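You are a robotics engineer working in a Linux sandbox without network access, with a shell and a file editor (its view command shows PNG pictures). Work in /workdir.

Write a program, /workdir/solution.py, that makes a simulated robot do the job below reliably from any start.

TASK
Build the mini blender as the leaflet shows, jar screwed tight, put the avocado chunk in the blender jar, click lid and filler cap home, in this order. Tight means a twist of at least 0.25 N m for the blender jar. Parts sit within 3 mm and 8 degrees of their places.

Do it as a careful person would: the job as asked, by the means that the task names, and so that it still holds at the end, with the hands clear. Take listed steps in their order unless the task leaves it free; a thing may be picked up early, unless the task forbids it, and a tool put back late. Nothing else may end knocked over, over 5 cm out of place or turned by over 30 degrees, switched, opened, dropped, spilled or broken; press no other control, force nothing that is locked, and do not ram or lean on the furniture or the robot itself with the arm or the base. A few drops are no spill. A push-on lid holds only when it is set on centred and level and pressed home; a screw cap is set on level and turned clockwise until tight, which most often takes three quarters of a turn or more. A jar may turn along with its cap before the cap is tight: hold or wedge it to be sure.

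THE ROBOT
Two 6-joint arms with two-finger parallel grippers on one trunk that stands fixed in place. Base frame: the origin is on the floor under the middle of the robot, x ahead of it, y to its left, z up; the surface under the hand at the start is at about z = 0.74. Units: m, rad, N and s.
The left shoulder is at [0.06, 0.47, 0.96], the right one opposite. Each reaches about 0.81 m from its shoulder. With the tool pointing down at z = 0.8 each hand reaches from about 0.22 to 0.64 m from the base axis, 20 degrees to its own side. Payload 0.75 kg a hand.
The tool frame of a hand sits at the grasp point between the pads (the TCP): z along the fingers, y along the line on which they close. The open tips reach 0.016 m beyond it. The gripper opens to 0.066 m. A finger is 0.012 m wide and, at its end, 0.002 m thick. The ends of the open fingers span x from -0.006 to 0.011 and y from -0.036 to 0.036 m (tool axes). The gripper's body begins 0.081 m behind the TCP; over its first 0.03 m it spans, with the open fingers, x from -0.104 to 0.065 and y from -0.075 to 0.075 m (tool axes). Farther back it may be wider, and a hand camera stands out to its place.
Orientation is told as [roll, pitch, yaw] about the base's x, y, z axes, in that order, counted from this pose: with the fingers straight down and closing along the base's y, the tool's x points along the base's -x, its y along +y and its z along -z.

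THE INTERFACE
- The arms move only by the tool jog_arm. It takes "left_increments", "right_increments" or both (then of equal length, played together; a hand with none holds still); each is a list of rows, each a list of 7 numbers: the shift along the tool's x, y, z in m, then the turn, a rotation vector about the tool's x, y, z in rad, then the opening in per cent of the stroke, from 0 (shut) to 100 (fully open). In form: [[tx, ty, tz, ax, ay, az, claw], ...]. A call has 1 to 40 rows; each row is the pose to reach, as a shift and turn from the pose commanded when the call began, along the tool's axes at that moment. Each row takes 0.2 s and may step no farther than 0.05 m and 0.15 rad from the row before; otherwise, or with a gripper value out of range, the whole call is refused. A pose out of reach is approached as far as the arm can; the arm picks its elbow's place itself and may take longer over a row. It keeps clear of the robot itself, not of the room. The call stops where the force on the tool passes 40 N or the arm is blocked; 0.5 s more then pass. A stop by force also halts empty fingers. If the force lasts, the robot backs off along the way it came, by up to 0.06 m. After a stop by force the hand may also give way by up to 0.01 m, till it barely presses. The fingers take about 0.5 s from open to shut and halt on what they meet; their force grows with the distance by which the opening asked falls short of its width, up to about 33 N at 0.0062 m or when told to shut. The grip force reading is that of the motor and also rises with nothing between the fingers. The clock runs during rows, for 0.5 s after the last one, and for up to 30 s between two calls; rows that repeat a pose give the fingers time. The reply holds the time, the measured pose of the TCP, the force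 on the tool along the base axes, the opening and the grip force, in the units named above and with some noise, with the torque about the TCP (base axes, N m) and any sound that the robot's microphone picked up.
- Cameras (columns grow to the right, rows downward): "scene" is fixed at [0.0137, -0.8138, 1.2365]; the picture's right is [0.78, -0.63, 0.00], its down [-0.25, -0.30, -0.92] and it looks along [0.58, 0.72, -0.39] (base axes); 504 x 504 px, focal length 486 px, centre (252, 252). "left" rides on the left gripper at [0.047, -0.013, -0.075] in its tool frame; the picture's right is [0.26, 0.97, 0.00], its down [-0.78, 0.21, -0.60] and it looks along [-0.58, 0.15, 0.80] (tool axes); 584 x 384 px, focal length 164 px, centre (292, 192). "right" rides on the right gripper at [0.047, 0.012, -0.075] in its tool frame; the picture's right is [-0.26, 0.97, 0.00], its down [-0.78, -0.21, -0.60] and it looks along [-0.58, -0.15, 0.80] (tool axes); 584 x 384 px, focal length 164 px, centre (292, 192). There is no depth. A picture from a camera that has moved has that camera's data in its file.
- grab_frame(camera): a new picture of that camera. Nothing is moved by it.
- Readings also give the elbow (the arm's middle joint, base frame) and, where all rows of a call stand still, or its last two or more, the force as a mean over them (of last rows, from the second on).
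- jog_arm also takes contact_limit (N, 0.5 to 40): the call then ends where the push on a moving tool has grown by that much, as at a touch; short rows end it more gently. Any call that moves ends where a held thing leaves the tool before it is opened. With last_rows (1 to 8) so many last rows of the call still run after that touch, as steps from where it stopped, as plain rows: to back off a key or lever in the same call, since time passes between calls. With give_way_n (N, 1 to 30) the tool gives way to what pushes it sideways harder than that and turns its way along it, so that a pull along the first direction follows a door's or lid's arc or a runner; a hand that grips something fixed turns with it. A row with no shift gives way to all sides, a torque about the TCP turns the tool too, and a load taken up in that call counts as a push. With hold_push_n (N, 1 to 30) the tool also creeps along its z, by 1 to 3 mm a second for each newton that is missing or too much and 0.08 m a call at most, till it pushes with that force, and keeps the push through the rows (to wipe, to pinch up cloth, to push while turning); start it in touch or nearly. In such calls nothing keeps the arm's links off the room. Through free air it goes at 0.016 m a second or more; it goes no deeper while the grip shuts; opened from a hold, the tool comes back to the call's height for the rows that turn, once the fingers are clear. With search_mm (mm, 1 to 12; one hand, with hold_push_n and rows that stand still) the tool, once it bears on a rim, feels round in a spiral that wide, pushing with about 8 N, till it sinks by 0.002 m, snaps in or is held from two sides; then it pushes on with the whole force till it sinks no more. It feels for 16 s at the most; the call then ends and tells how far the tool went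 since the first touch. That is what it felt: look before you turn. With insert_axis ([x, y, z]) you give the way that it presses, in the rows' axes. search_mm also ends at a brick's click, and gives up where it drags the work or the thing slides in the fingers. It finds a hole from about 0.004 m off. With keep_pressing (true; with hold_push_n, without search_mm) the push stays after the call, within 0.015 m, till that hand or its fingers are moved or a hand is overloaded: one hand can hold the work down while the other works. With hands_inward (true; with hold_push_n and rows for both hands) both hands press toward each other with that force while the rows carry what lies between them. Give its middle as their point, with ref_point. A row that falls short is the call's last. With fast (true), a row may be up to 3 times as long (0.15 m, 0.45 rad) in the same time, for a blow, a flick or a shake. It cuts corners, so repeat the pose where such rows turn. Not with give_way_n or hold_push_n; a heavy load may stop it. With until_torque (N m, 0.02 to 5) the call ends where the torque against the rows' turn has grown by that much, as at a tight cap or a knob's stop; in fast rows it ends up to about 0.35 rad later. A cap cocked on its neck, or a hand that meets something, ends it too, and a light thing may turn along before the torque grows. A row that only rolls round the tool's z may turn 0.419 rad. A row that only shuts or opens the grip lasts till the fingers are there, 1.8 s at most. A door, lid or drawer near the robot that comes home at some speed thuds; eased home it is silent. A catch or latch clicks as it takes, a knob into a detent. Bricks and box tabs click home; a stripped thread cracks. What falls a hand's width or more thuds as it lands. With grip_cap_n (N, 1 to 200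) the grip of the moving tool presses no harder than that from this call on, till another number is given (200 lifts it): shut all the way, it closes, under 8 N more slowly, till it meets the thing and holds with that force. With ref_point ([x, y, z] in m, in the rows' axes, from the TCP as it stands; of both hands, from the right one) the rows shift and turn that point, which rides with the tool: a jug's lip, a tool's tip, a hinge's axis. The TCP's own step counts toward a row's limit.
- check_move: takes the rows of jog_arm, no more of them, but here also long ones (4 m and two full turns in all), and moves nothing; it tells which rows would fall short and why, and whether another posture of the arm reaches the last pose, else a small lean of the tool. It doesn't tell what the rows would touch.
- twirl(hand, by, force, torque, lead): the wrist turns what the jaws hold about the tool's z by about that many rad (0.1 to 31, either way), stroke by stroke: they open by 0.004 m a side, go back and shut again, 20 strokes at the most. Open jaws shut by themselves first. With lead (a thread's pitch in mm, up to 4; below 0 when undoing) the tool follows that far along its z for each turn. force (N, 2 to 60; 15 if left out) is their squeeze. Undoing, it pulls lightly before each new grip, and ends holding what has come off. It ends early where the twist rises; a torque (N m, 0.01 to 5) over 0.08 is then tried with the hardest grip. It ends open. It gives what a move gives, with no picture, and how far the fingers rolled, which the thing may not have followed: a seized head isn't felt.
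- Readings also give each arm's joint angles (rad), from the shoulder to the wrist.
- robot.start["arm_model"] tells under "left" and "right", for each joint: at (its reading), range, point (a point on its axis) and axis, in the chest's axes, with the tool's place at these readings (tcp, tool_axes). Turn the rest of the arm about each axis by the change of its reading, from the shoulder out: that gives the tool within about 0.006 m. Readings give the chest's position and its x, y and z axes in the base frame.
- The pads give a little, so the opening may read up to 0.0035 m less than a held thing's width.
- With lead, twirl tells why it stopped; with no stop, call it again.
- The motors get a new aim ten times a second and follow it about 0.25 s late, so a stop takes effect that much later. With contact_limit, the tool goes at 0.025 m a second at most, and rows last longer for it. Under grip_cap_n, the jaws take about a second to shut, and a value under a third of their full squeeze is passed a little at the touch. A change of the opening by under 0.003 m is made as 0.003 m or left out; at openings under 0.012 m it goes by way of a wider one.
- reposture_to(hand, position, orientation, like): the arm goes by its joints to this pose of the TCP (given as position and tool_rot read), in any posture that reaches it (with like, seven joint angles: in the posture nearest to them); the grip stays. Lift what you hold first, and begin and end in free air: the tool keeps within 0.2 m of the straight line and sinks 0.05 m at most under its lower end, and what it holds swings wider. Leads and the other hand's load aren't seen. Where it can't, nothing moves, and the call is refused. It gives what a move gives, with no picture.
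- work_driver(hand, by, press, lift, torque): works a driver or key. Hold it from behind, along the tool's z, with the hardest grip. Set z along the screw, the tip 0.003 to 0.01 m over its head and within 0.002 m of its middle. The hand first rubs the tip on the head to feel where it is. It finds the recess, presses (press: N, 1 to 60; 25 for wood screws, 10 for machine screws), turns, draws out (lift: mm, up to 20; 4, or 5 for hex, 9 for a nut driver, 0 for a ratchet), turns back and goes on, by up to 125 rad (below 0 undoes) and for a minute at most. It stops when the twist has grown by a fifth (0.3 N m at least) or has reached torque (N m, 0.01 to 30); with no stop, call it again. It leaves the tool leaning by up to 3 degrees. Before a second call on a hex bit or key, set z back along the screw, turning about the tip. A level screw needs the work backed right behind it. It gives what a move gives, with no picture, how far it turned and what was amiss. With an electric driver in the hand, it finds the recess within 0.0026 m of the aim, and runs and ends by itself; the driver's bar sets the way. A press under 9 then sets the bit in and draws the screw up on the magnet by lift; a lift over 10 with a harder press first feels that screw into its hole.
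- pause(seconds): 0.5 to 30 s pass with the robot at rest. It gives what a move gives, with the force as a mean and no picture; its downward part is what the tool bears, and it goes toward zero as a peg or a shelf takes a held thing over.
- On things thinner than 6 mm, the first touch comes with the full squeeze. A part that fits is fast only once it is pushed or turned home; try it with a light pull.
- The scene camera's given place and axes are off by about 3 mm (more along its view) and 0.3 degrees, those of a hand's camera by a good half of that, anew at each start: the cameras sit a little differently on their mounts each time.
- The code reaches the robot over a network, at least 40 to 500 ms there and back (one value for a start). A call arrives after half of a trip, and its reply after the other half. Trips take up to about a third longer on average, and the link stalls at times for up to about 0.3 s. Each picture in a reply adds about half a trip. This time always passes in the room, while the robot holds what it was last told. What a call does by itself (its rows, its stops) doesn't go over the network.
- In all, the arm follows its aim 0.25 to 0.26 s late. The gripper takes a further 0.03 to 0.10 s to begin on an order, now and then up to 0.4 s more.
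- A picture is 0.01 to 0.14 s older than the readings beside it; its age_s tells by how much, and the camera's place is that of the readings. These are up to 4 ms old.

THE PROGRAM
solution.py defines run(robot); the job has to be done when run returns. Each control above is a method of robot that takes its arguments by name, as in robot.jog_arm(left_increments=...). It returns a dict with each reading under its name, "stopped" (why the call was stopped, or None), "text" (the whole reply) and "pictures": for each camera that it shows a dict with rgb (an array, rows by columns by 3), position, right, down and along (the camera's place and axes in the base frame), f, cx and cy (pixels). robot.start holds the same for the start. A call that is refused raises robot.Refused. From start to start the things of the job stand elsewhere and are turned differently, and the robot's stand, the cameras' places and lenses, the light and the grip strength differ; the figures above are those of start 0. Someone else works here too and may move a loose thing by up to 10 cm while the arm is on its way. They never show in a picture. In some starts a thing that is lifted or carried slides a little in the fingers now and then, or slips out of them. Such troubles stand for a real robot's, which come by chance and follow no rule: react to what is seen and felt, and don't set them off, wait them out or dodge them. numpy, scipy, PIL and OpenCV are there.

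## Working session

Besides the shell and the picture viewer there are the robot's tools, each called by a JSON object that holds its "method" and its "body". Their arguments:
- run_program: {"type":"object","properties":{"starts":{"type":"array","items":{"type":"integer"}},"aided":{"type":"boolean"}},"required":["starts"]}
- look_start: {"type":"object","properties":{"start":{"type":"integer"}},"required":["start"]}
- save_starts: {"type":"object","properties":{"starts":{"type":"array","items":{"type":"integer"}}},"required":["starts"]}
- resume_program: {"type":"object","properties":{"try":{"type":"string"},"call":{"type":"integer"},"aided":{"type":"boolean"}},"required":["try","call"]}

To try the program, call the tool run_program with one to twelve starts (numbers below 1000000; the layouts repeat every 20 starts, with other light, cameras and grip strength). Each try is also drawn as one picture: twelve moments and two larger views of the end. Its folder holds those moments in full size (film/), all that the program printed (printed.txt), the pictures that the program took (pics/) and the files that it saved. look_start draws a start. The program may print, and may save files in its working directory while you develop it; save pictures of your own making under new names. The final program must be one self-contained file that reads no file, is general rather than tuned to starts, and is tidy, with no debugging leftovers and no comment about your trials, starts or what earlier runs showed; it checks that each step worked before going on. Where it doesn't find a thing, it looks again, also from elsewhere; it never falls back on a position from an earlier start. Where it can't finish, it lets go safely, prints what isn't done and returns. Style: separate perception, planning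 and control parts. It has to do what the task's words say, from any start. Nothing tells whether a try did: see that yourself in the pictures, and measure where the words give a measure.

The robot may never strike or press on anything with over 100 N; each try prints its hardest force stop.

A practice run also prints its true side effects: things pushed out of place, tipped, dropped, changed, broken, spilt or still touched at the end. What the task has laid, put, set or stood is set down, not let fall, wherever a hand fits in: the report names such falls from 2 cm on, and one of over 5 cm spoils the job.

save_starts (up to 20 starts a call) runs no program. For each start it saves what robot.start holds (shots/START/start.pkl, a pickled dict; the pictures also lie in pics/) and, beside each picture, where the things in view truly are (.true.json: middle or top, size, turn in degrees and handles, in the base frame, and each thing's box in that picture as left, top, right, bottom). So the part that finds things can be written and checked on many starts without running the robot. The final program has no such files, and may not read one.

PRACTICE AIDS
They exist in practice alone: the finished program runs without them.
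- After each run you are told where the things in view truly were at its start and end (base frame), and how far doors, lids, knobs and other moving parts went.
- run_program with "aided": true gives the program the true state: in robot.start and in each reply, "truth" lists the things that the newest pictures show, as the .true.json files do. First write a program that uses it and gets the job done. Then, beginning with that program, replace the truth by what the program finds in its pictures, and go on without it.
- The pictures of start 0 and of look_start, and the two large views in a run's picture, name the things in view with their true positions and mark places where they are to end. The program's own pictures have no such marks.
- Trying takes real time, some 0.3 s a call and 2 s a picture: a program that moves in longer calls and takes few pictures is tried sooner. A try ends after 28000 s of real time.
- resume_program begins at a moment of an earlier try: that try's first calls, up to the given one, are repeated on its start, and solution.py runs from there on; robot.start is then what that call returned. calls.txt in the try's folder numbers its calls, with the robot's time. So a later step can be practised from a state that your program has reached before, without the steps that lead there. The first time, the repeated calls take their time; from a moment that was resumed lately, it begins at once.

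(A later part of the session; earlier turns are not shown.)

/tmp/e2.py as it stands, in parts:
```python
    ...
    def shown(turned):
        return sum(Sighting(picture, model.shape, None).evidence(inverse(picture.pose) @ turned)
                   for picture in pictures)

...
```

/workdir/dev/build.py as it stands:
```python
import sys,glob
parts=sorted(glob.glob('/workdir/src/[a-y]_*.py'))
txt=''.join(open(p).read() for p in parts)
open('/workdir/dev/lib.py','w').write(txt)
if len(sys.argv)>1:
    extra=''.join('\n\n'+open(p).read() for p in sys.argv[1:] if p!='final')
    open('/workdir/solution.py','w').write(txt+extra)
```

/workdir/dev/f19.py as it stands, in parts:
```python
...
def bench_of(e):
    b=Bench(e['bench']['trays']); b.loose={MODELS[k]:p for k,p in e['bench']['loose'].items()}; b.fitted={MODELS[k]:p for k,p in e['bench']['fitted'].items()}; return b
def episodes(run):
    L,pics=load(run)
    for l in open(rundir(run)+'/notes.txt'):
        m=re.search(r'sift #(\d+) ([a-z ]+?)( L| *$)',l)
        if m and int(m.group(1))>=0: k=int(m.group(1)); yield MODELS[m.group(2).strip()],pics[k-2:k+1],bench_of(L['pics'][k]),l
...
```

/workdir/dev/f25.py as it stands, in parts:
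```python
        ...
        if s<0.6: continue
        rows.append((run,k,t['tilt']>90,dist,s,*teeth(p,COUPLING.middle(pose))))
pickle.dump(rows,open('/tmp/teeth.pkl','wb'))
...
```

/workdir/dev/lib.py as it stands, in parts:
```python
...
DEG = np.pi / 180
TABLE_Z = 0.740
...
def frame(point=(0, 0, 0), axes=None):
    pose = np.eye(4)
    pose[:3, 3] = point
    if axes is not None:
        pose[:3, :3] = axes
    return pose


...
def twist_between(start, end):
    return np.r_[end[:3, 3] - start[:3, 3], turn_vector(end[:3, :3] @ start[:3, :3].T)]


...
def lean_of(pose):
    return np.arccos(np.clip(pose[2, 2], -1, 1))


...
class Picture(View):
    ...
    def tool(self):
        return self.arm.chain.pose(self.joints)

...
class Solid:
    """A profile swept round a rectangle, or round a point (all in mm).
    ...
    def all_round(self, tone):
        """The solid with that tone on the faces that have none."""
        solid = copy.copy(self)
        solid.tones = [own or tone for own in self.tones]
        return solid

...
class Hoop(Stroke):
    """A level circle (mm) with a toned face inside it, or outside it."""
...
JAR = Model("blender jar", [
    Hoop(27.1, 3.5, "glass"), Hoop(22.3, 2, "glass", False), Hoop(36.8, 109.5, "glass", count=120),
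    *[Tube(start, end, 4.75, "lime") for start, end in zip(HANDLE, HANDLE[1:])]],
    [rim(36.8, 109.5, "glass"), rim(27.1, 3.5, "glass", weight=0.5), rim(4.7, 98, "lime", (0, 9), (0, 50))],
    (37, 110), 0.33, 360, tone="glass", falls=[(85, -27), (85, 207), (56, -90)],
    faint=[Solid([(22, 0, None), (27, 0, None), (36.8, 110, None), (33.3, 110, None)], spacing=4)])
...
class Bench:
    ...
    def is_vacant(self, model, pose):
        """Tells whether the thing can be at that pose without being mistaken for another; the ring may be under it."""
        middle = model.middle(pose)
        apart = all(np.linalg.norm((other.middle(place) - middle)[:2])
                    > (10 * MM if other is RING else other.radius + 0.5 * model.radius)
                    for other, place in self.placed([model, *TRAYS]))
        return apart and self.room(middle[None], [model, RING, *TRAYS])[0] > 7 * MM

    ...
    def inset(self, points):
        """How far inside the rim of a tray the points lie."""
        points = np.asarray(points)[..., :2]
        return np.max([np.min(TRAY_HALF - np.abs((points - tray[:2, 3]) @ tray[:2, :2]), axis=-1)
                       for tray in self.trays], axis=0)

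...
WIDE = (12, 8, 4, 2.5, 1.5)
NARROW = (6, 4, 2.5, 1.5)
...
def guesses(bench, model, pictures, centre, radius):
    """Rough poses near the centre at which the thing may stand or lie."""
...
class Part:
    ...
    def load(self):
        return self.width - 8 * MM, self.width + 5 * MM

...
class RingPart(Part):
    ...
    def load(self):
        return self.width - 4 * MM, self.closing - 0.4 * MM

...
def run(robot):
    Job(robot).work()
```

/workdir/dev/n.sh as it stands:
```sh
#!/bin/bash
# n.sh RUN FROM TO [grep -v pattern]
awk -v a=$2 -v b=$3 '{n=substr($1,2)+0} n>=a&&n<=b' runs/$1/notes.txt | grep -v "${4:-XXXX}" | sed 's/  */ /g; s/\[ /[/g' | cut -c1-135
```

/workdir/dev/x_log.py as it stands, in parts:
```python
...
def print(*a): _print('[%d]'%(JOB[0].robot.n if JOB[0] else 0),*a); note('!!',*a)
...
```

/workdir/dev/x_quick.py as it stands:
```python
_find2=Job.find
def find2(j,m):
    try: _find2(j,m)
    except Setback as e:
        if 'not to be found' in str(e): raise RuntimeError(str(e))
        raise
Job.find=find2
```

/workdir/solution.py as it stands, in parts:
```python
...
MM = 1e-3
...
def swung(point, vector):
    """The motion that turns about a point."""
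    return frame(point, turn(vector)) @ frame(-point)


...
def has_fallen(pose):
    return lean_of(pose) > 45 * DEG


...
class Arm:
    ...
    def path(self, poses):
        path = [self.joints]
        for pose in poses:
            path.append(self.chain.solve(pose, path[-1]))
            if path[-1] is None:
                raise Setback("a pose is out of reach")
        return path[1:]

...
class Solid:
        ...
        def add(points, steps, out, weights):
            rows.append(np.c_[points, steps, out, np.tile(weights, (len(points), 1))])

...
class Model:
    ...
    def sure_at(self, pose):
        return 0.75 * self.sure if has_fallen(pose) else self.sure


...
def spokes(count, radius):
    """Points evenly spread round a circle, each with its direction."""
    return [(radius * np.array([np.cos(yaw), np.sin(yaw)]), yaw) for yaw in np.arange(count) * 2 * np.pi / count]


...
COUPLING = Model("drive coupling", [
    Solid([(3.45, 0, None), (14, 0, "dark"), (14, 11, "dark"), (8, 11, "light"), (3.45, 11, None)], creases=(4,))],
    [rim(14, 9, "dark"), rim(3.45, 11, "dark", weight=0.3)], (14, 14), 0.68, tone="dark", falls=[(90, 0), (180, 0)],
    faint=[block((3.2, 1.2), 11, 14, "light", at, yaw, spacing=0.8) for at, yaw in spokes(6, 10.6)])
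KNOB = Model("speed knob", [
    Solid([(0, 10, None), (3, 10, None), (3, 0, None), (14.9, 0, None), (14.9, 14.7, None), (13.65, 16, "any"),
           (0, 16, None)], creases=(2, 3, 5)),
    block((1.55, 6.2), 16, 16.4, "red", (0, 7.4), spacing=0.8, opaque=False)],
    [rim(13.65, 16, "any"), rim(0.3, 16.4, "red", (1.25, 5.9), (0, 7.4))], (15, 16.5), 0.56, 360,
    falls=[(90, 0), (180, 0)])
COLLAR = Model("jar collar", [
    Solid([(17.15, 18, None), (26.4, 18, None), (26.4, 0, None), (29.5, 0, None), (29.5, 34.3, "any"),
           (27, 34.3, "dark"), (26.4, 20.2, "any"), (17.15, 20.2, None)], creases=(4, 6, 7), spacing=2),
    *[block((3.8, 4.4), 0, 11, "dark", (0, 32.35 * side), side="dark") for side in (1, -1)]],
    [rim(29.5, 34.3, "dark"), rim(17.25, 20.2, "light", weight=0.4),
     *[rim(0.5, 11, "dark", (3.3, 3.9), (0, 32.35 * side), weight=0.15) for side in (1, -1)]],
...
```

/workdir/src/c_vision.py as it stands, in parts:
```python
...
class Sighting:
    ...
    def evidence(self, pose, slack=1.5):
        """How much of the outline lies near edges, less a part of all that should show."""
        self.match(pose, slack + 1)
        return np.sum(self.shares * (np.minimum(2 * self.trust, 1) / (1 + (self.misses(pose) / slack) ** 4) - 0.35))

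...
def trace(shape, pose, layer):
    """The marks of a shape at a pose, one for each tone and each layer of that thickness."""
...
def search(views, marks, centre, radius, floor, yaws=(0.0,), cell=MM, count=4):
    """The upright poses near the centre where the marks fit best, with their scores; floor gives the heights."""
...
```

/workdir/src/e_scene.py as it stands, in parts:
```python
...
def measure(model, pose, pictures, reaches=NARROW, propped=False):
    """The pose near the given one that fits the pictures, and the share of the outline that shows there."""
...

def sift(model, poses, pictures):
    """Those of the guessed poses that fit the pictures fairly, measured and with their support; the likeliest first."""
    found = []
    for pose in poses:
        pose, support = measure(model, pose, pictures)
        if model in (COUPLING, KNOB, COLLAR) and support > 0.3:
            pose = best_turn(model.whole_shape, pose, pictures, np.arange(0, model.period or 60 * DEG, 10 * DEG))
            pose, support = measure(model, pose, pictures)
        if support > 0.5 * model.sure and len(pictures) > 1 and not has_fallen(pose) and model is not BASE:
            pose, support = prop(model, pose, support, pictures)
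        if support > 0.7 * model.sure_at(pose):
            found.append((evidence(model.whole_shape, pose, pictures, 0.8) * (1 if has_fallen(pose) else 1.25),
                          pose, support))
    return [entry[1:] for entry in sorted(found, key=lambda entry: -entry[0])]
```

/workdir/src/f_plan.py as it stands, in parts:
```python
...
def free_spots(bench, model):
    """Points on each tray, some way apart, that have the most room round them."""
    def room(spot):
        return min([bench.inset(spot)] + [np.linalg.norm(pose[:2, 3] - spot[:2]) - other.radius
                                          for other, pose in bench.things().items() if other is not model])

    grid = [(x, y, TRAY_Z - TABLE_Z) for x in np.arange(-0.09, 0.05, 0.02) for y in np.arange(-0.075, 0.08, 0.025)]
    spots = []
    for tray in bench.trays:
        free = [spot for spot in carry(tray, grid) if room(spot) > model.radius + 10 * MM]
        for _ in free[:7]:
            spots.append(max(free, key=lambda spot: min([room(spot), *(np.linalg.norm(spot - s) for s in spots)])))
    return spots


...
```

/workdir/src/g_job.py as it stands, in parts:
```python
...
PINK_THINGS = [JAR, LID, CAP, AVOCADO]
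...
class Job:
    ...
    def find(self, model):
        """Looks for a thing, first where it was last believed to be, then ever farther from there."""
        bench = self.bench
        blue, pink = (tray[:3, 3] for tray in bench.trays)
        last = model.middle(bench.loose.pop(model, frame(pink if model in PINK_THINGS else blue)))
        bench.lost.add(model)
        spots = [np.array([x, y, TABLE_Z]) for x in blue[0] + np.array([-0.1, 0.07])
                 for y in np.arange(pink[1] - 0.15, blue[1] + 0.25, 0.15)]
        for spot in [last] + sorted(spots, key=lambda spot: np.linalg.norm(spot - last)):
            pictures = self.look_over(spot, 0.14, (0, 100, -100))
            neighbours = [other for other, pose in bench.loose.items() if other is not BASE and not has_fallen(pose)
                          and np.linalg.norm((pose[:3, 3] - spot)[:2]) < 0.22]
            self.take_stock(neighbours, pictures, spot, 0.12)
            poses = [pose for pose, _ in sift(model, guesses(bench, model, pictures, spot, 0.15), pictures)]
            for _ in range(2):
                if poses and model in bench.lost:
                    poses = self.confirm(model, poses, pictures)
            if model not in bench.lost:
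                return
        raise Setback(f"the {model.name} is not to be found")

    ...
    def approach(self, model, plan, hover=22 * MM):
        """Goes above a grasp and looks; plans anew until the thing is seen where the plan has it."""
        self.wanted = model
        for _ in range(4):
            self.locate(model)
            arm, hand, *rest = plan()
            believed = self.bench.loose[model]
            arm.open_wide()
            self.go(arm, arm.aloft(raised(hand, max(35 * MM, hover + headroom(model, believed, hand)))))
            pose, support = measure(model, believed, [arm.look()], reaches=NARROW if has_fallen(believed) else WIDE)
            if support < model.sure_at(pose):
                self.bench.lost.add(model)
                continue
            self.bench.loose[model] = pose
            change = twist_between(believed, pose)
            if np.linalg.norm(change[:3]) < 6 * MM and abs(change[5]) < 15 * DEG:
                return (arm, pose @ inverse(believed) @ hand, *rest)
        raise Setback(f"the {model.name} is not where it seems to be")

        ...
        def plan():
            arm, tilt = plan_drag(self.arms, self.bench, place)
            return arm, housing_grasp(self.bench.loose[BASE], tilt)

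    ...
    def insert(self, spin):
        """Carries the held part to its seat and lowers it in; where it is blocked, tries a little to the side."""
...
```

```bash
cd /workdir && cat dev/ed.py && python3 - <<'E'
import sys; sys.path.insert(0,'dev')
def sub(f,a,b):
    s=open(f).read(); assert s.count(a)==1,(f,a,s.count(a)); open(f,'w').write(s.replace(a,b))
sub('src/e_scene.py','''def sift(model, poses, pictures):''','''def by_teeth(pose, pictures):
    """The pose of a coupling that lies flat, with the toothed face up only if the shade ripples round its top."""
    middle = COUPLING.middle(pose)
    circle = middle + np.array([(*at, 5.5) for at, _ in spokes(48, 9.2)]) * MM
    shades = [colours.mean(1) for colours, shown in (picture.plan(circle) for picture in pictures) if shown.all()]
    ripples = [np.linalg.norm(np.fft.rfft(shade)[5:14]) / shade.sum() for shade in shades]
    if not ripples or (np.median(ripples) > 0.013) == (pose[2, 2] > 0):
        return pose
    return swung(middle, np.array([np.pi, 0, 0])) @ pose


def sift(model, poses, pictures):''')
sub('src/e_scene.py','''        pose, support = measure(model, pose, pictures)
        if model in (COUPLING, KNOB, COLLAR) and support > 0.3:
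''','''        pose, support = measure(model, pose, pictures)
        if model is COUPLING and abs(pose[2, 2]) > 0.9:
            pose = by_teeth(pose, pictures)
        if model in (COUPLING, KNOB, COLLAR) and support > 0.3:
''')
sub('src/g_job.py','''            if support < model.sure_at(pose):
                self.bench.lost.add(model)''','''            if support < (0.6 if has_fallen(believed) else 1) * model.sure:
                self.bench.lost.add(model)''')
E
python3 dev/build.py dev/x_log.py dev/x_quick.py >/dev/null; cp backup/final_b.py solution.py; cd dev; python3 f19.py 4 054_start81 054_start85 054_start84 2>&1 | grep coupli
sed -i 's/^rows=\[\]/rows=[]; flips=[]/; s/^        rows.append((run,k,/        flips.append((t["tilt"]>90, by_teeth(pose,[p])[2,2]<0))\n&/' f25.py; echo 'import collections; print(collections.Counter(flips))' >> f25.py; python3 f25.py | tail -1
cd ..; grep -n DROP runs/054_start83/notes.txt; cat runs/054_start83/printed.txt | cut -c1-120 | head -20
```

```text
def sub(p,a,b):
    p='/workdir/'+p; s=open(p).read(); assert s.count(a)==1,(p,a[:60],s.count(a)); open(p,'w').write(s.replace(a,b))
def between(p,a,b,new):
    """replace from the start of a up to the start of b (or the end)"""
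    p='/workdir/'+p; s=open(p).read(); assert s.count(a)==1,(p,a,s.count(a)); i=s.index(a); j=len(s) if b is None else s.index(b,i+len(a)); open(p,'w').write(s[:i]+new+s[j:])
81 #22 coupli t0 d54 | L0 0.87* e4 z-0; L1 0.83* e4 z-1
81 #25 coupli t0 d4 | L0 0.93* e4 z+0; L1 0.89* e4 z-1
81 #30 coupli t90 d8 | L89 0.62* e4 z+1; L91 0.49 e3 z+1
81 #33 coupli t90 d4 | L89 0.63* e4 z+1; L89 0.43 e3 z+1
85 #22 coupli t180 d46 | L179 0.77* e3 z+1
85 #25 coupli t180 d2 | L177 0.80* e2 z+1
85 #33 coupli t180 d3 | 
85 #36 coupli t180 d71 | 
84 #22 coupli t0 d1 | L0 0.98* e1 z+2; L0 0.98* e1 z+1
84 #25 coupli t0 d0 | L0 0.99* e1 z+2; L1 0.99* e1 z+1
Counter({(False, np.False_): 137, (True, np.True_): 7})
79:[281] !! DROP sealing ring row 10 z 77 from base 228
118:[410] !! DROP blender jar row 19 z 194 from base 156
[281] DROP sealing ring row 10 z 77 from base 228
[282] Fit the sealing ring: it slipped out of the fingers.
[410] DROP blender jar row 19 z 194 from base 156
[411] Fit the blender jar: it slipped out of the fingers.
ine 2269, in fit
    self.preview(part, plan)
    ~~~~~~~~~~~~^^^^^^^^^^^^
  File "solution.py", line 2257, in preview
    arm, hand, spin = self.planned(part, plan)
                      ~~~~~~~~~~~~^^^^^^^^^^^^
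  File "solution.py", line 2145, in planned
    self.locate(part.model)
    ~~~~~~~~~~~^^^^^^^^^^^^
  File "solution.py", line 2031, in locate
    self.find(model)
    ~~~~~~~~~^^^^^^^
  File "solution.py", line 2568, in _find1
    try: _find0(j,m)
         ~~~~~~^^^^^
  File "solution.py", line 2539, in find2
```

```bash
cd /workdir && dev/n.sh 054_start83 410 560 "cand" | head -36
```

```text
[410] !! DROP blender jar row 19 z 194 from base 156
[410] stopped: INJECTED
[411] !! Fit the blender jar: it slipped out of the fingers.
[414] FIND blender jar
[426] sift #64 blender jar L85/0.59 L85/0.53 err [0.4 2.1] tilt 85/85
[437] sift #67 blender jar L87/0.60 L87/0.60 L87/0.43 L86/0.43 err [0. 1.7] tilt 87/85
[437] setting left FallenPart t10>10 L87>87 [545.7 268.9 774.5]
[441] see #68 blender jar 0.63 [0.7 0.2 -1.2] err [0.3 1.9] tilt 86/85
[459] glide [-1. -0. -0.2] F1 w66.0
[475] glide [2.3 -0.8 0.3] F6 w57.2
[480] FIND blender jar
[491] sift #72 blender jar L51/0.19 L54/0.18 err [-78.8 -32.2] tilt 51/85
[500] sift #75 blender jar L52/0.18 err [-77.7 -34.9] tilt 52/85
[511] sift #78 blender jar 
[521] sift #81 blender jar L87/0.23 L78/0.20 err [-122.3 92.9] tilt 87/85
[530] sift #84 blender jar 
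[540] sift #87 blender jar L83/0.18 err [42. 13.7] tilt 83/85
[550] sift #90 blender jar L88/0.26 L59/0.18 L88/0.21 err [40.4 -10.2] tilt 88/85
[559] sift #93 blender jar L94/0.20 L84/0.19 err [40.5 -3.5] tilt 94/85
```

```bash
cd /workdir && grep -n "MOVED" runs/054_start83/notes.txt | tail -3 | cut -c1-160; python3 dev/logs.py 054_start83 68,69,70,71,72,73 "(120,20,464,320)"; python3 - <<'E'
import sys; sys.path.insert(0,'/workdir/dev')
import pickle
from lib import *
L=pickle.load(open('/workdir/runs/054_start83/log.pkl','rb'))
for k in (68,69,70,73): print(k,L['pics'][k]['n'],L['pics'][k]['truth']['blender jar'])
E
```

```text
68 441 {'name': 'blender jar', 'centre': [0.506, 0.119, 0.765], 'size': [0.104, 0.072, 0.11], 'yaw': -9.0, 'tilt': 85, 'foot_top_z': [0.704, 0.826]}
69 461 {'name': 'blender jar', 'centre': [0.507, 0.119, 0.765], 'size': [0.104, 0.072, 0.11], 'yaw': -9.0, 'tilt': 85, 'foot_top_z': [0.704, 0.826]}
70 484 {'name': 'blender jar', 'centre': [0.498, 0.287, 0.77], 'size': [0.104, 0.072, 0.11], 'yaw': 51.0, 'tilt': 85, 'foot_top_z': [0.708, 0.831]}
73 494 {'name': 'blender jar', 'centre': [0.498, 0.287, 0.77], 'size': [0.104, 0.072, 0.11], 'yaw': 51.0, 'tilt': 85, 'foot_top_z': [0.708, 0.831]}
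```

View /tmp/a.png

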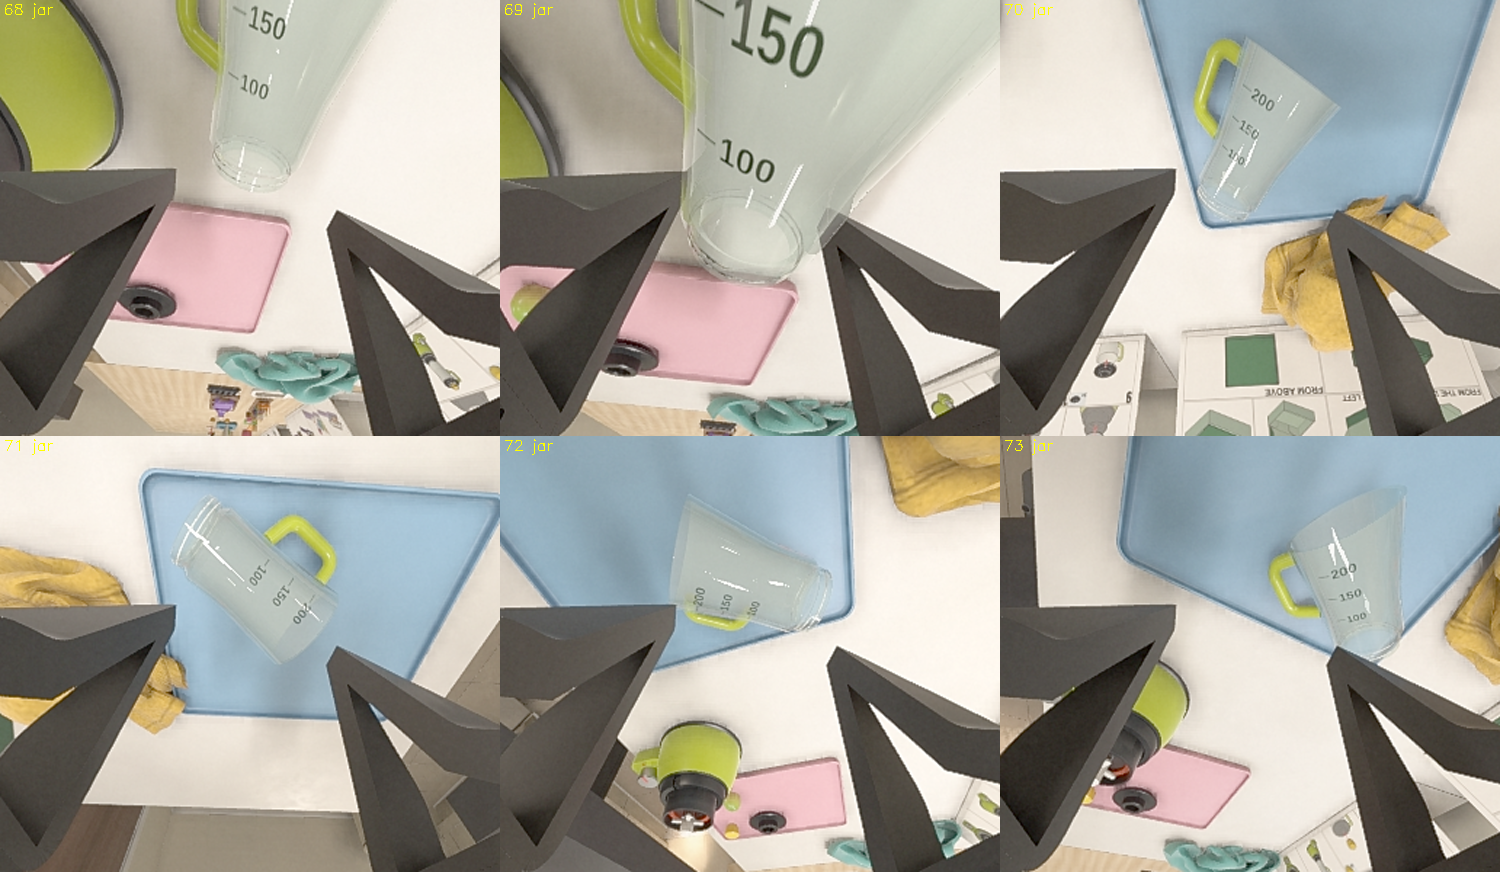

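```bash
cd /workdir && sed -n 1,22p src/c_vision.py; sed -n 283,289p src/c_vision.py; sed -n 438,516p src/c_vision.py; cd dev; cat > f26.py <<'E'
from f19 import *
L,pics=load('054_start83')
e=L['pics'][69]; b=bench_of(L['pics'][70]); ps=pics[70:73]
P=bench_of(e).loose.get(JAR); 
if P is None: P=bench_of(L['pics'][68]).loose[JAR]
m0=JAR.middle(P); print(1000*m0, 1000*P[:3,3])
Q=swung(P[:3,3],np.array([0,0,60*DEG]))@P; Q[:3,3]=np.array([545.7,268.9,774.5])*MM
print('mid',1000*JAR.middle(Q))
for r in (NARROW,WIDE):
    q,s=measure(JAR,Q,ps,r); print('%.2f'%s,1000*twist_between(Q,q)[:3])
print(evidence(JAR.whole_shape,q,ps,0.8))
cell=max(MM,0.05*JAR.radius)
for fall in JAR.falls:
    marks=trace(JAR.whole_shape,fall,5*cell)
    for sc,p in search(ps,marks,JAR.middle(Q),0.15,b.floor,np.arange(0,360,12)*DEG,cell,12)[:6]:
        p=p@fall; print('%.3f'%sc,1000*(JAR.middle(p)-JAR.middle(q)),'%.0f'%(np.linalg.norm(twist_between(p,q)[3:])/DEG),b.is_vacant(JAR,p),'%.2f'%measure(JAR,p,ps)[1],end=' | ')
    print()
E
python3 f26.py
```

```text
# ======================================================================================
# Perception: pictures, outlines and fitting
# ======================================================================================

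# Colour weights whose sum is higher on a thing of that tone than on what surrounds it.
TONES = {
    "dark": (-0.33, -0.34, -0.33), "light": (0.33, 0.34, 0.33), "red": (1.0, -0.6, -0.4),
    "lime": (0.0, 1.0, -1.0), "yellow": (0.3, 0.7, -1.0), "blue": (-1.0, 0.2, 0.8),
    "pink": (0.7, -1.0, 0.3), "unlime": (0.0, -1.0, 1.0), "glass": (-3.0, 2.5, 0.0), "any": (0.0, 0.0, 0.0),
}

# Convex pieces that cover the finger on the tool's +y side when it is shut (mm, tool axes).
FINGER_HULLS = [
    [(7.7, 0, 16), (-1.8, 0, 16), (7.6, 2.1, 17), (-1.8, 2.1, 17), (18.5, 5, -35), (18.5, 24, -35), (-26, 7, -52),
     (-26, 22, -52)],
    [(18.5, 5, -35), (25, 6, -44), (25, 6, -56), (18.5, 26, -35), (25, 36, -44), (25, 40, -56), (-26, 7, -52),
     (-21, 8, -70), (15, 8, -72), (15, 44, -72)],
]


def edge_strength(colours, weights, gap):
    """The step of each row of colours in its tone, as a share of the brightness there."""
    steps = colours[:, :-gap] - colours[:, gap:]
    toned = np.einsum("ijk,ik->ij", steps, weights)
    plain = np.linalg.norm(steps, axis=2) / np.sqrt(3)
    return np.where(np.abs(weights).sum(1, keepdims=True) > 0, toned, plain)

class Mark:
    """Edges at one height as seen from above: points, outward normals, weights, and the colour weights of a tone."""

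    def __init__(self, points, normals, weights, height, tone):
        self.points, self.normals, self.weights, self.height, self.tone = points, normals, weights, height, tuple(tone)

    def kernels(self, yaw, cell):
        axes = turn((0, 0, yaw))[:2, :2].T
        cells, normals = np.rint(self.points @ axes / cell).astype(int), self.normals @ axes
        if not any(self.tone):
            normals = np.c_[normals[:, 0] ** 2 - normals[:, 1] ** 2, 2 * normals[:, 0] * normals[:, 1]]
        middle = np.abs(cells).max()
        kernels = np.zeros((2 * middle + 1, 2 * middle + 1, 2), np.float32)
        np.add.at(kernels, (cells[:, 1] + middle, cells[:, 0] + middle), normals * self.weights[:, None])
        return kernels


def rim(radius, height, tone, half=(0, 0), at=(0, 0), yaw=0.0, weight=1.0):
    """The mark of a level face (mm): a rectangle with rounded corners, or a circle."""
    face = Solid([(0, 0, None), (radius, 0, None), (0, 1, None)], half, spacing=0.5)
    axes = turn((0, 0, yaw))[:2, :2].T
    points = (face.core + radius * MM * face.outward) @ axes + np.array(at) * MM
    lengths = np.linalg.norm(points - np.roll(points, 1, 0), axis=1)
    return Mark(points, face.outward @ axes, weight * lengths / lengths.sum(), height * MM, TONES[tone])


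def trace(shape, pose, layer):
    """The marks of a shape at a pose, one for each tone and each layer of that thickness."""
    rows = visible_edges(shape, carry(inverse(pose), UP))
    points, steps, out = carry(pose, rows[:, :3]), rows[:, 3:6] @ pose[:2, :3].T, rows[:, 6:9] @ pose[:2, :3].T
    normals = unit(steps[:, ::-1] * (1, -1))
    normals *= np.sign(np.sum(normals * out, 1))[:, None]
    keys = np.c_[layer * np.rint(points[:, 2] / layer), rows[:, 9:]]
    groups = [(np.all(keys == key, axis=1), key) for key in np.unique(keys, axis=0)]
    return [Mark(points[own, :2], normals[own], np.linalg.norm(steps[own], axis=1), key[0], key[1:])
            for own, key in groups]


def edge_field(views, points, tone):
    """The outward direction of the edges of a tone over a level grid, as agreed on by the views."""
    total, count = np.zeros(points.shape[:2] + (2,), np.float32), np.zeros(points.shape[:2], np.float32)
    for view in views:
        colours, shown = view.plan(points)
        shown = cv2.erode(shown.astype(np.uint8), np.ones((3, 3), np.uint8))
        colours = cv2.GaussianBlur(colours, (0, 0), 0.9)
        across, along = gradients(colours, colours.mean(2))
        if any(tone):
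            field = -np.dstack([across @ np.float32(tone), along @ np.float32(tone)])
            field /= np.sqrt(1 + np.sum(field ** 2, 2, keepdims=True))
        else:
            field = line_field(across, along)
        total += field * shown[..., None]
        count += shown
    return total / np.maximum(count, 1)[..., None]


def search(views, marks, centre, radius, floor, yaws=(0.0,), cell=MM, count=4):
    """The upright poses near the centre where the marks fit best, with their scores; floor gives the heights."""
    margin = max(np.linalg.norm(mark.points, axis=1).max() for mark in marks)
    steps = np.arange(-radius - margin, radius + margin, cell)
    grid = np.dstack(np.meshgrid(centre[0] + steps, centre[1] + steps))
    heights = floor(grid)
    fields = {key: edge_field(views, np.dstack([grid, heights + key[0]]), key[1])
              for key in {(mark.height, mark.tone) for mark in marks}}
    scores = np.zeros((len(yaws),) + heights.shape, np.float32)
    for score, yaw in zip(scores, yaws):
        for mark in marks:
            field, kernels = fields[mark.height, mark.tone], mark.kernels(yaw, cell)
            for k in (0, 1):
                score += cv2.filter2D(field[..., k], -1, kernels[..., k], borderType=cv2.BORDER_CONSTANT)
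    best = scores.max(0) / sum(mark.weights.sum() for mark in marks)
    best[np.linalg.norm(grid - centre[:2], axis=2) > radius] = -1
    found = []
    for _ in range(count):
        at = np.unravel_index(best.argmax(), best.shape)
        if best[at] > 0:
            found.append((best[at], upright(*grid[at], heights[at], yaws[scores[:, at[0], at[1]].argmax()])))
        best[np.linalg.norm(grid - grid[at], axis=2) < 0.8 * margin] = -1
    return found
[517.7 122.1 771.4] [511.8  67.5 768. ]
mid [501.4 301.3 777.8]
0.29 [1.7 3.8 0.6]
0.29 [1.7 3.8 0.7]
-48.74520899261621
0.305 [39.5 67.5 -1.3] 118 True 0.16 | 0.275 [-132.5   -6.5   -1.3] 130 True 0.09 | 0.239 [-36.3 -28.7  -1.3] 22 True 0.09 | 0.228 [ 43.2 -13.9  -1.3] 118 True 0.16 | 0.226 [  8.1 117.5  -1.3] 146 True 0.11 | 0.215 [124.6  73.1  -5.8] 62 True 0.22 | 
0.288 [-97.4 -30.5  -1.3] 166 True 0.11 | 0.282 [22.9 74.9 -1.3] 138 True 0.10 | 0.243 [59.9 28.7 -1.3] 127 True 0.13 | 0.227 [-134.4   62.    -1.3] 138 True 0.01 | 0.221 [122.8  73.1  -5.8] 138 True 0.21 | 0.202 [-95.5 104.5  -1.3] 171 True 0.06 | 
0.388 [40.1 75.5 21.4] 102 True 0.11 | 0.360 [-78.3 -31.8  21.4] 67 True 0.20 | 0.318 [-119.     3.4   21.4] 139 True 0.08 | 0.282 [-9.8 97.7 21.4] 149 True 0.05 | 0.251 [-120.8   66.3   21.4] 122 True 0.04 | 0.246 [117.8  86.6  16.9] 102 True 0.25 | 
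```

```bash
cd /workdir/dev; cat > f27.py <<'E'
from f19 import *
import subprocess,copy
from multiprocessing import Pool
runs=[l.split('/')[-2] for l in subprocess.run("grep -l 'sift #[0-9]* blender jar L[5-9][0-9]' /workdir/runs/0[45]*/notes.txt",shell=True,capture_output=True,text=True).stdout.split()]
faint=[Solid([(22, 0, None), (27, 0, None), (36.8, 110, None), (33.3, 110, None)], spacing=4)]
glass=list(JAR.whole_shape)
hoops=[Hoop(27.1, 3.5, "any"), Hoop(22.3, 2, "any", False), Hoop(36.8, 109.5, "any", count=120)]
V={'glass':glass,'anybody':glass[:-1]+[faint[0].all_round('any')],'any':hoops+glass[3:-1]+[faint[0].all_round('any')]}
def one(run):
    out=[];seen=set()
    try: eps=list(episodes(run))
    except Exception as x: return ['%s %s'%(run,x)]
    for m,ps,b,l in eps:
        if m is not JAR: continue
        t=ps[-1].truth['blender jar']; c=np.array(t['centre']); spot=np.r_[np.mean([p.tool[:2,3] for p in ps],0),TABLE_Z]
        key=tuple(np.round(c,2))
        if key in seen or np.linalg.norm((c-spot)[:2])>0.14 or c[2]<0.7: continue
        seen.add(key); s='%s #%d t%d in%.0f |'%(run,ps[-1].index,t['tilt'],1000*b.inset(c))
        for name,shape in V.items():
            JAR.whole_shape=shape
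            r=sift(m,guesses(b,m,ps,spot,0.15),ps)
            s+=' '+name+': '+(' '.join('L%.0f %.2f e%.0f;'%(lean_of(p)/DEG,q,1000*np.linalg.norm((m.middle(p)-c)[:2])) for p,q in r[:2]) or '-')
        out.append(s)
    return out
with Pool(4) as P:
    for o in P.imap(one,runs): print('\n'.join(o))
E
time python3 f27.py
```

```text
Shell command timed out.
Tool interaction exceeded 880.0 seconds.
```

```bash

```

```text
(no output)
```

```bash
cd /workdir/dev; pkill -f f27.py; nproc; free -g | head -2; grep -l 'sift #[0-9]* blender jar L[5-9][0-9]' /workdir/runs/0[45]*/notes.txt | cut -d/ -f4 | paste -s
python3 - <<'E'
s=open('f27.py').read()
s=s[:s.index('with Pool')]+"for run in sys.argv[1:]: print('\\n'.join(one(run)),flush=True)\n"
open('f27.py','w').write(s)
E
time timeout 200 python3 f27.py 054_start83
```

```text
2
               total        used        free      shared  buff/cache   available
Mem:               3           0           3           0           0           3
040_start28	041_start48	042_start42	047_start72	048_start75	054_start83
054_start83 #64 t85 in-106 | glass: L85 0.59 e13; L85 0.51 e12; anybody: L85 0.58 e13; L84 0.54 e12; any: L85 0.63 e12; L84 0.21 e239;
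054_start83 #72 t85 in51 | glass: L50 0.20 e75; L54 0.19 e103; anybody: L85 0.51 e15; L85 0.32 e15; any: L86 0.70 e15; L86 0.50 e15;
real	1m21.731s
user	1m21.081s
sys	0m0.673s
```

```bash
cd /workdir/dev; (timeout 520 python3 f27.py 040_start28 041_start48 042_start42 > /tmp/o1 2>&1 &) ; timeout 520 python3 f27.py 047_start72 048_start75 > /tmp/o2 2>&1; sleep 20; cat /tmp/o1 /tmp/o2; sed -n 149,154p ../src/c_vision.py; sed -n 209,235p ../src/c_vision.py
```

```text
040_start28 [Errno 2] No such file or directory: '/workdir/runs/040_start28/log.pkl'
041_start48 #60 t89 in-16 | glass: L83 0.31 e93; L60 0.31 e37; anybody: L83 0.63 e12; L83 0.43 e12; any: L84 0.76 e12; L84 0.50 e12;
042_start42 #66 t2 in43 | glass: L55 0.25 e55; anybody: L81 0.25 e22; L55 0.26 e45; any: L49 0.36 e18; L81 0.33 e22;
042_start42 #69 t0 in41 | glass: L53 0.20 e194; L53 0.18 e6; anybody: L56 0.25 e199; L84 0.18 e277; any: L78 0.27 e274; L90 0.33 e69;
042_start42 #72 t0 in55 | glass: L57 0.20 e37; anybody: L83 0.23 e177; L56 0.26 e30; any: L53 0.31 e38; L53 0.21 e183;
042_start42 #144 t91 in-46 | glass: L88 0.26 e12; L56 0.19 e106; anybody: L58 0.23 e65; L86 0.24 e105; any: L88 0.44 e12; L87 0.33 e12;
042_start42 #171 t87 in73 | glass: L87 0.25 e152; L86 0.27 e111; anybody: L85 0.62 e16; L81 0.30 e136; any: L86 0.67 e16; L84 0.48 e15;
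047_start72 #18 t55 in44 | glass: L52 0.55 e8; L75 0.32 e13; anybody: L85 0.26 e55; L57 0.25 e82; any: L57 0.31 e82; L81 0.23 e140;
048_start75 #78 t0 in67 | glass: L0 0.76 e15; anybody: L0 0.76 e15; L86 0.24 e73; any: L0 0.76 e15; L79 0.19 e132;
048_start75 #88 t85 in-64 | glass: L85 0.66 e10; L84 0.49 e10; anybody: L85 0.64 e10; L86 0.32 e126; any: L85 0.70 e10; L87 0.25 e209;
048_start75 #96 t85 in78 | glass: L85 0.62 e13; L84 0.48 e13; anybody: L85 0.69 e14; L64 0.21 e127; any: L85 0.71 e14; L84 0.38 e10;
048_start75 #104 t85 in83 | glass: L85 0.61 e12; L85 0.43 e13; anybody: L85 0.62 e14; L79 0.26 e153; any: L85 0.63 e14; L85 0.43 e13;
048_start75 #112 t85 in87 | glass: L85 0.59 e12; L85 0.45 e13; anybody: L85 0.61 e14; L78 0.25 e155; any: L85 0.64 e14; L85 0.43 e13;
    def all_round(self, tone):
        """The solid with that tone on the faces that have none."""
        solid = copy.copy(self)
        solid.tones = [own or tone for own in self.tones]
        return solid

class Stroke:
    """A straight edge (mm) with a toned face on the side away from `out`."""

    opaque = False

    def __init__(self, start, end, out, tone, count=30):
        start, end = np.array(start, float) * MM, np.array(end, float) * MM
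        points = start + np.outer((np.arange(count) + 0.5) / count, end - start)
        self.rows = np.c_[points, np.tile(np.r_[(end - start) / count, out, TONES[tone]], (count, 1))]

    def corners(self):
        return self.rows[:, :3]

    def edges(self, eye):
        return self.rows


class Hoop(Stroke):
    """A level circle (mm) with a toned face inside it, or outside it."""

    def __init__(self, radius, height, tone, inside=True, count=80):
        angles = np.arange(count) * 2 * np.pi / count
        out = np.c_[np.cos(angles), np.sin(angles), np.zeros(count)]
        self.rows = np.c_[(radius * out + height * UP) * MM, np.cross(UP, out) * radius * MM * angles[1],
                          out if inside else -out, np.tile(TONES[tone], (count, 1))]
```

```bash
cd /workdir && python3 - <<'E'
import sys; sys.path.insert(0,'dev')
from ed import *
sub('src/f_plan.py','''    for tray in bench.trays:
        free =''','''    for tray in bench.trays[1:] if model is JAR else bench.trays:  # glass hardly shows on the blue tray
        free =''')
sub('src/g_job.py','''        last = model.middle(bench.loose.pop(model, frame(pink if model in PINK_THINGS else blue)))
''','''        believed = bench.loose.pop(model, frame(pink if model in PINK_THINGS else blue))
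        last = model.middle(believed)
''')
sub('src/g_job.py','''            poses = [pose for pose, _ in sift(model, guesses(bench, model, pictures, spot, 0.15), pictures)]
''','''            poses = [believed] * (spot is last) + guesses(bench, model, pictures, spot, 0.15)
            poses = [pose for pose, _ in sift(model, poses, pictures)]
''')
E
python3 dev/build.py dev/x_log.py dev/x_quick.py dev/x_drop.py; awk 'length>120' src/*.py
```

```text
(no output)
```

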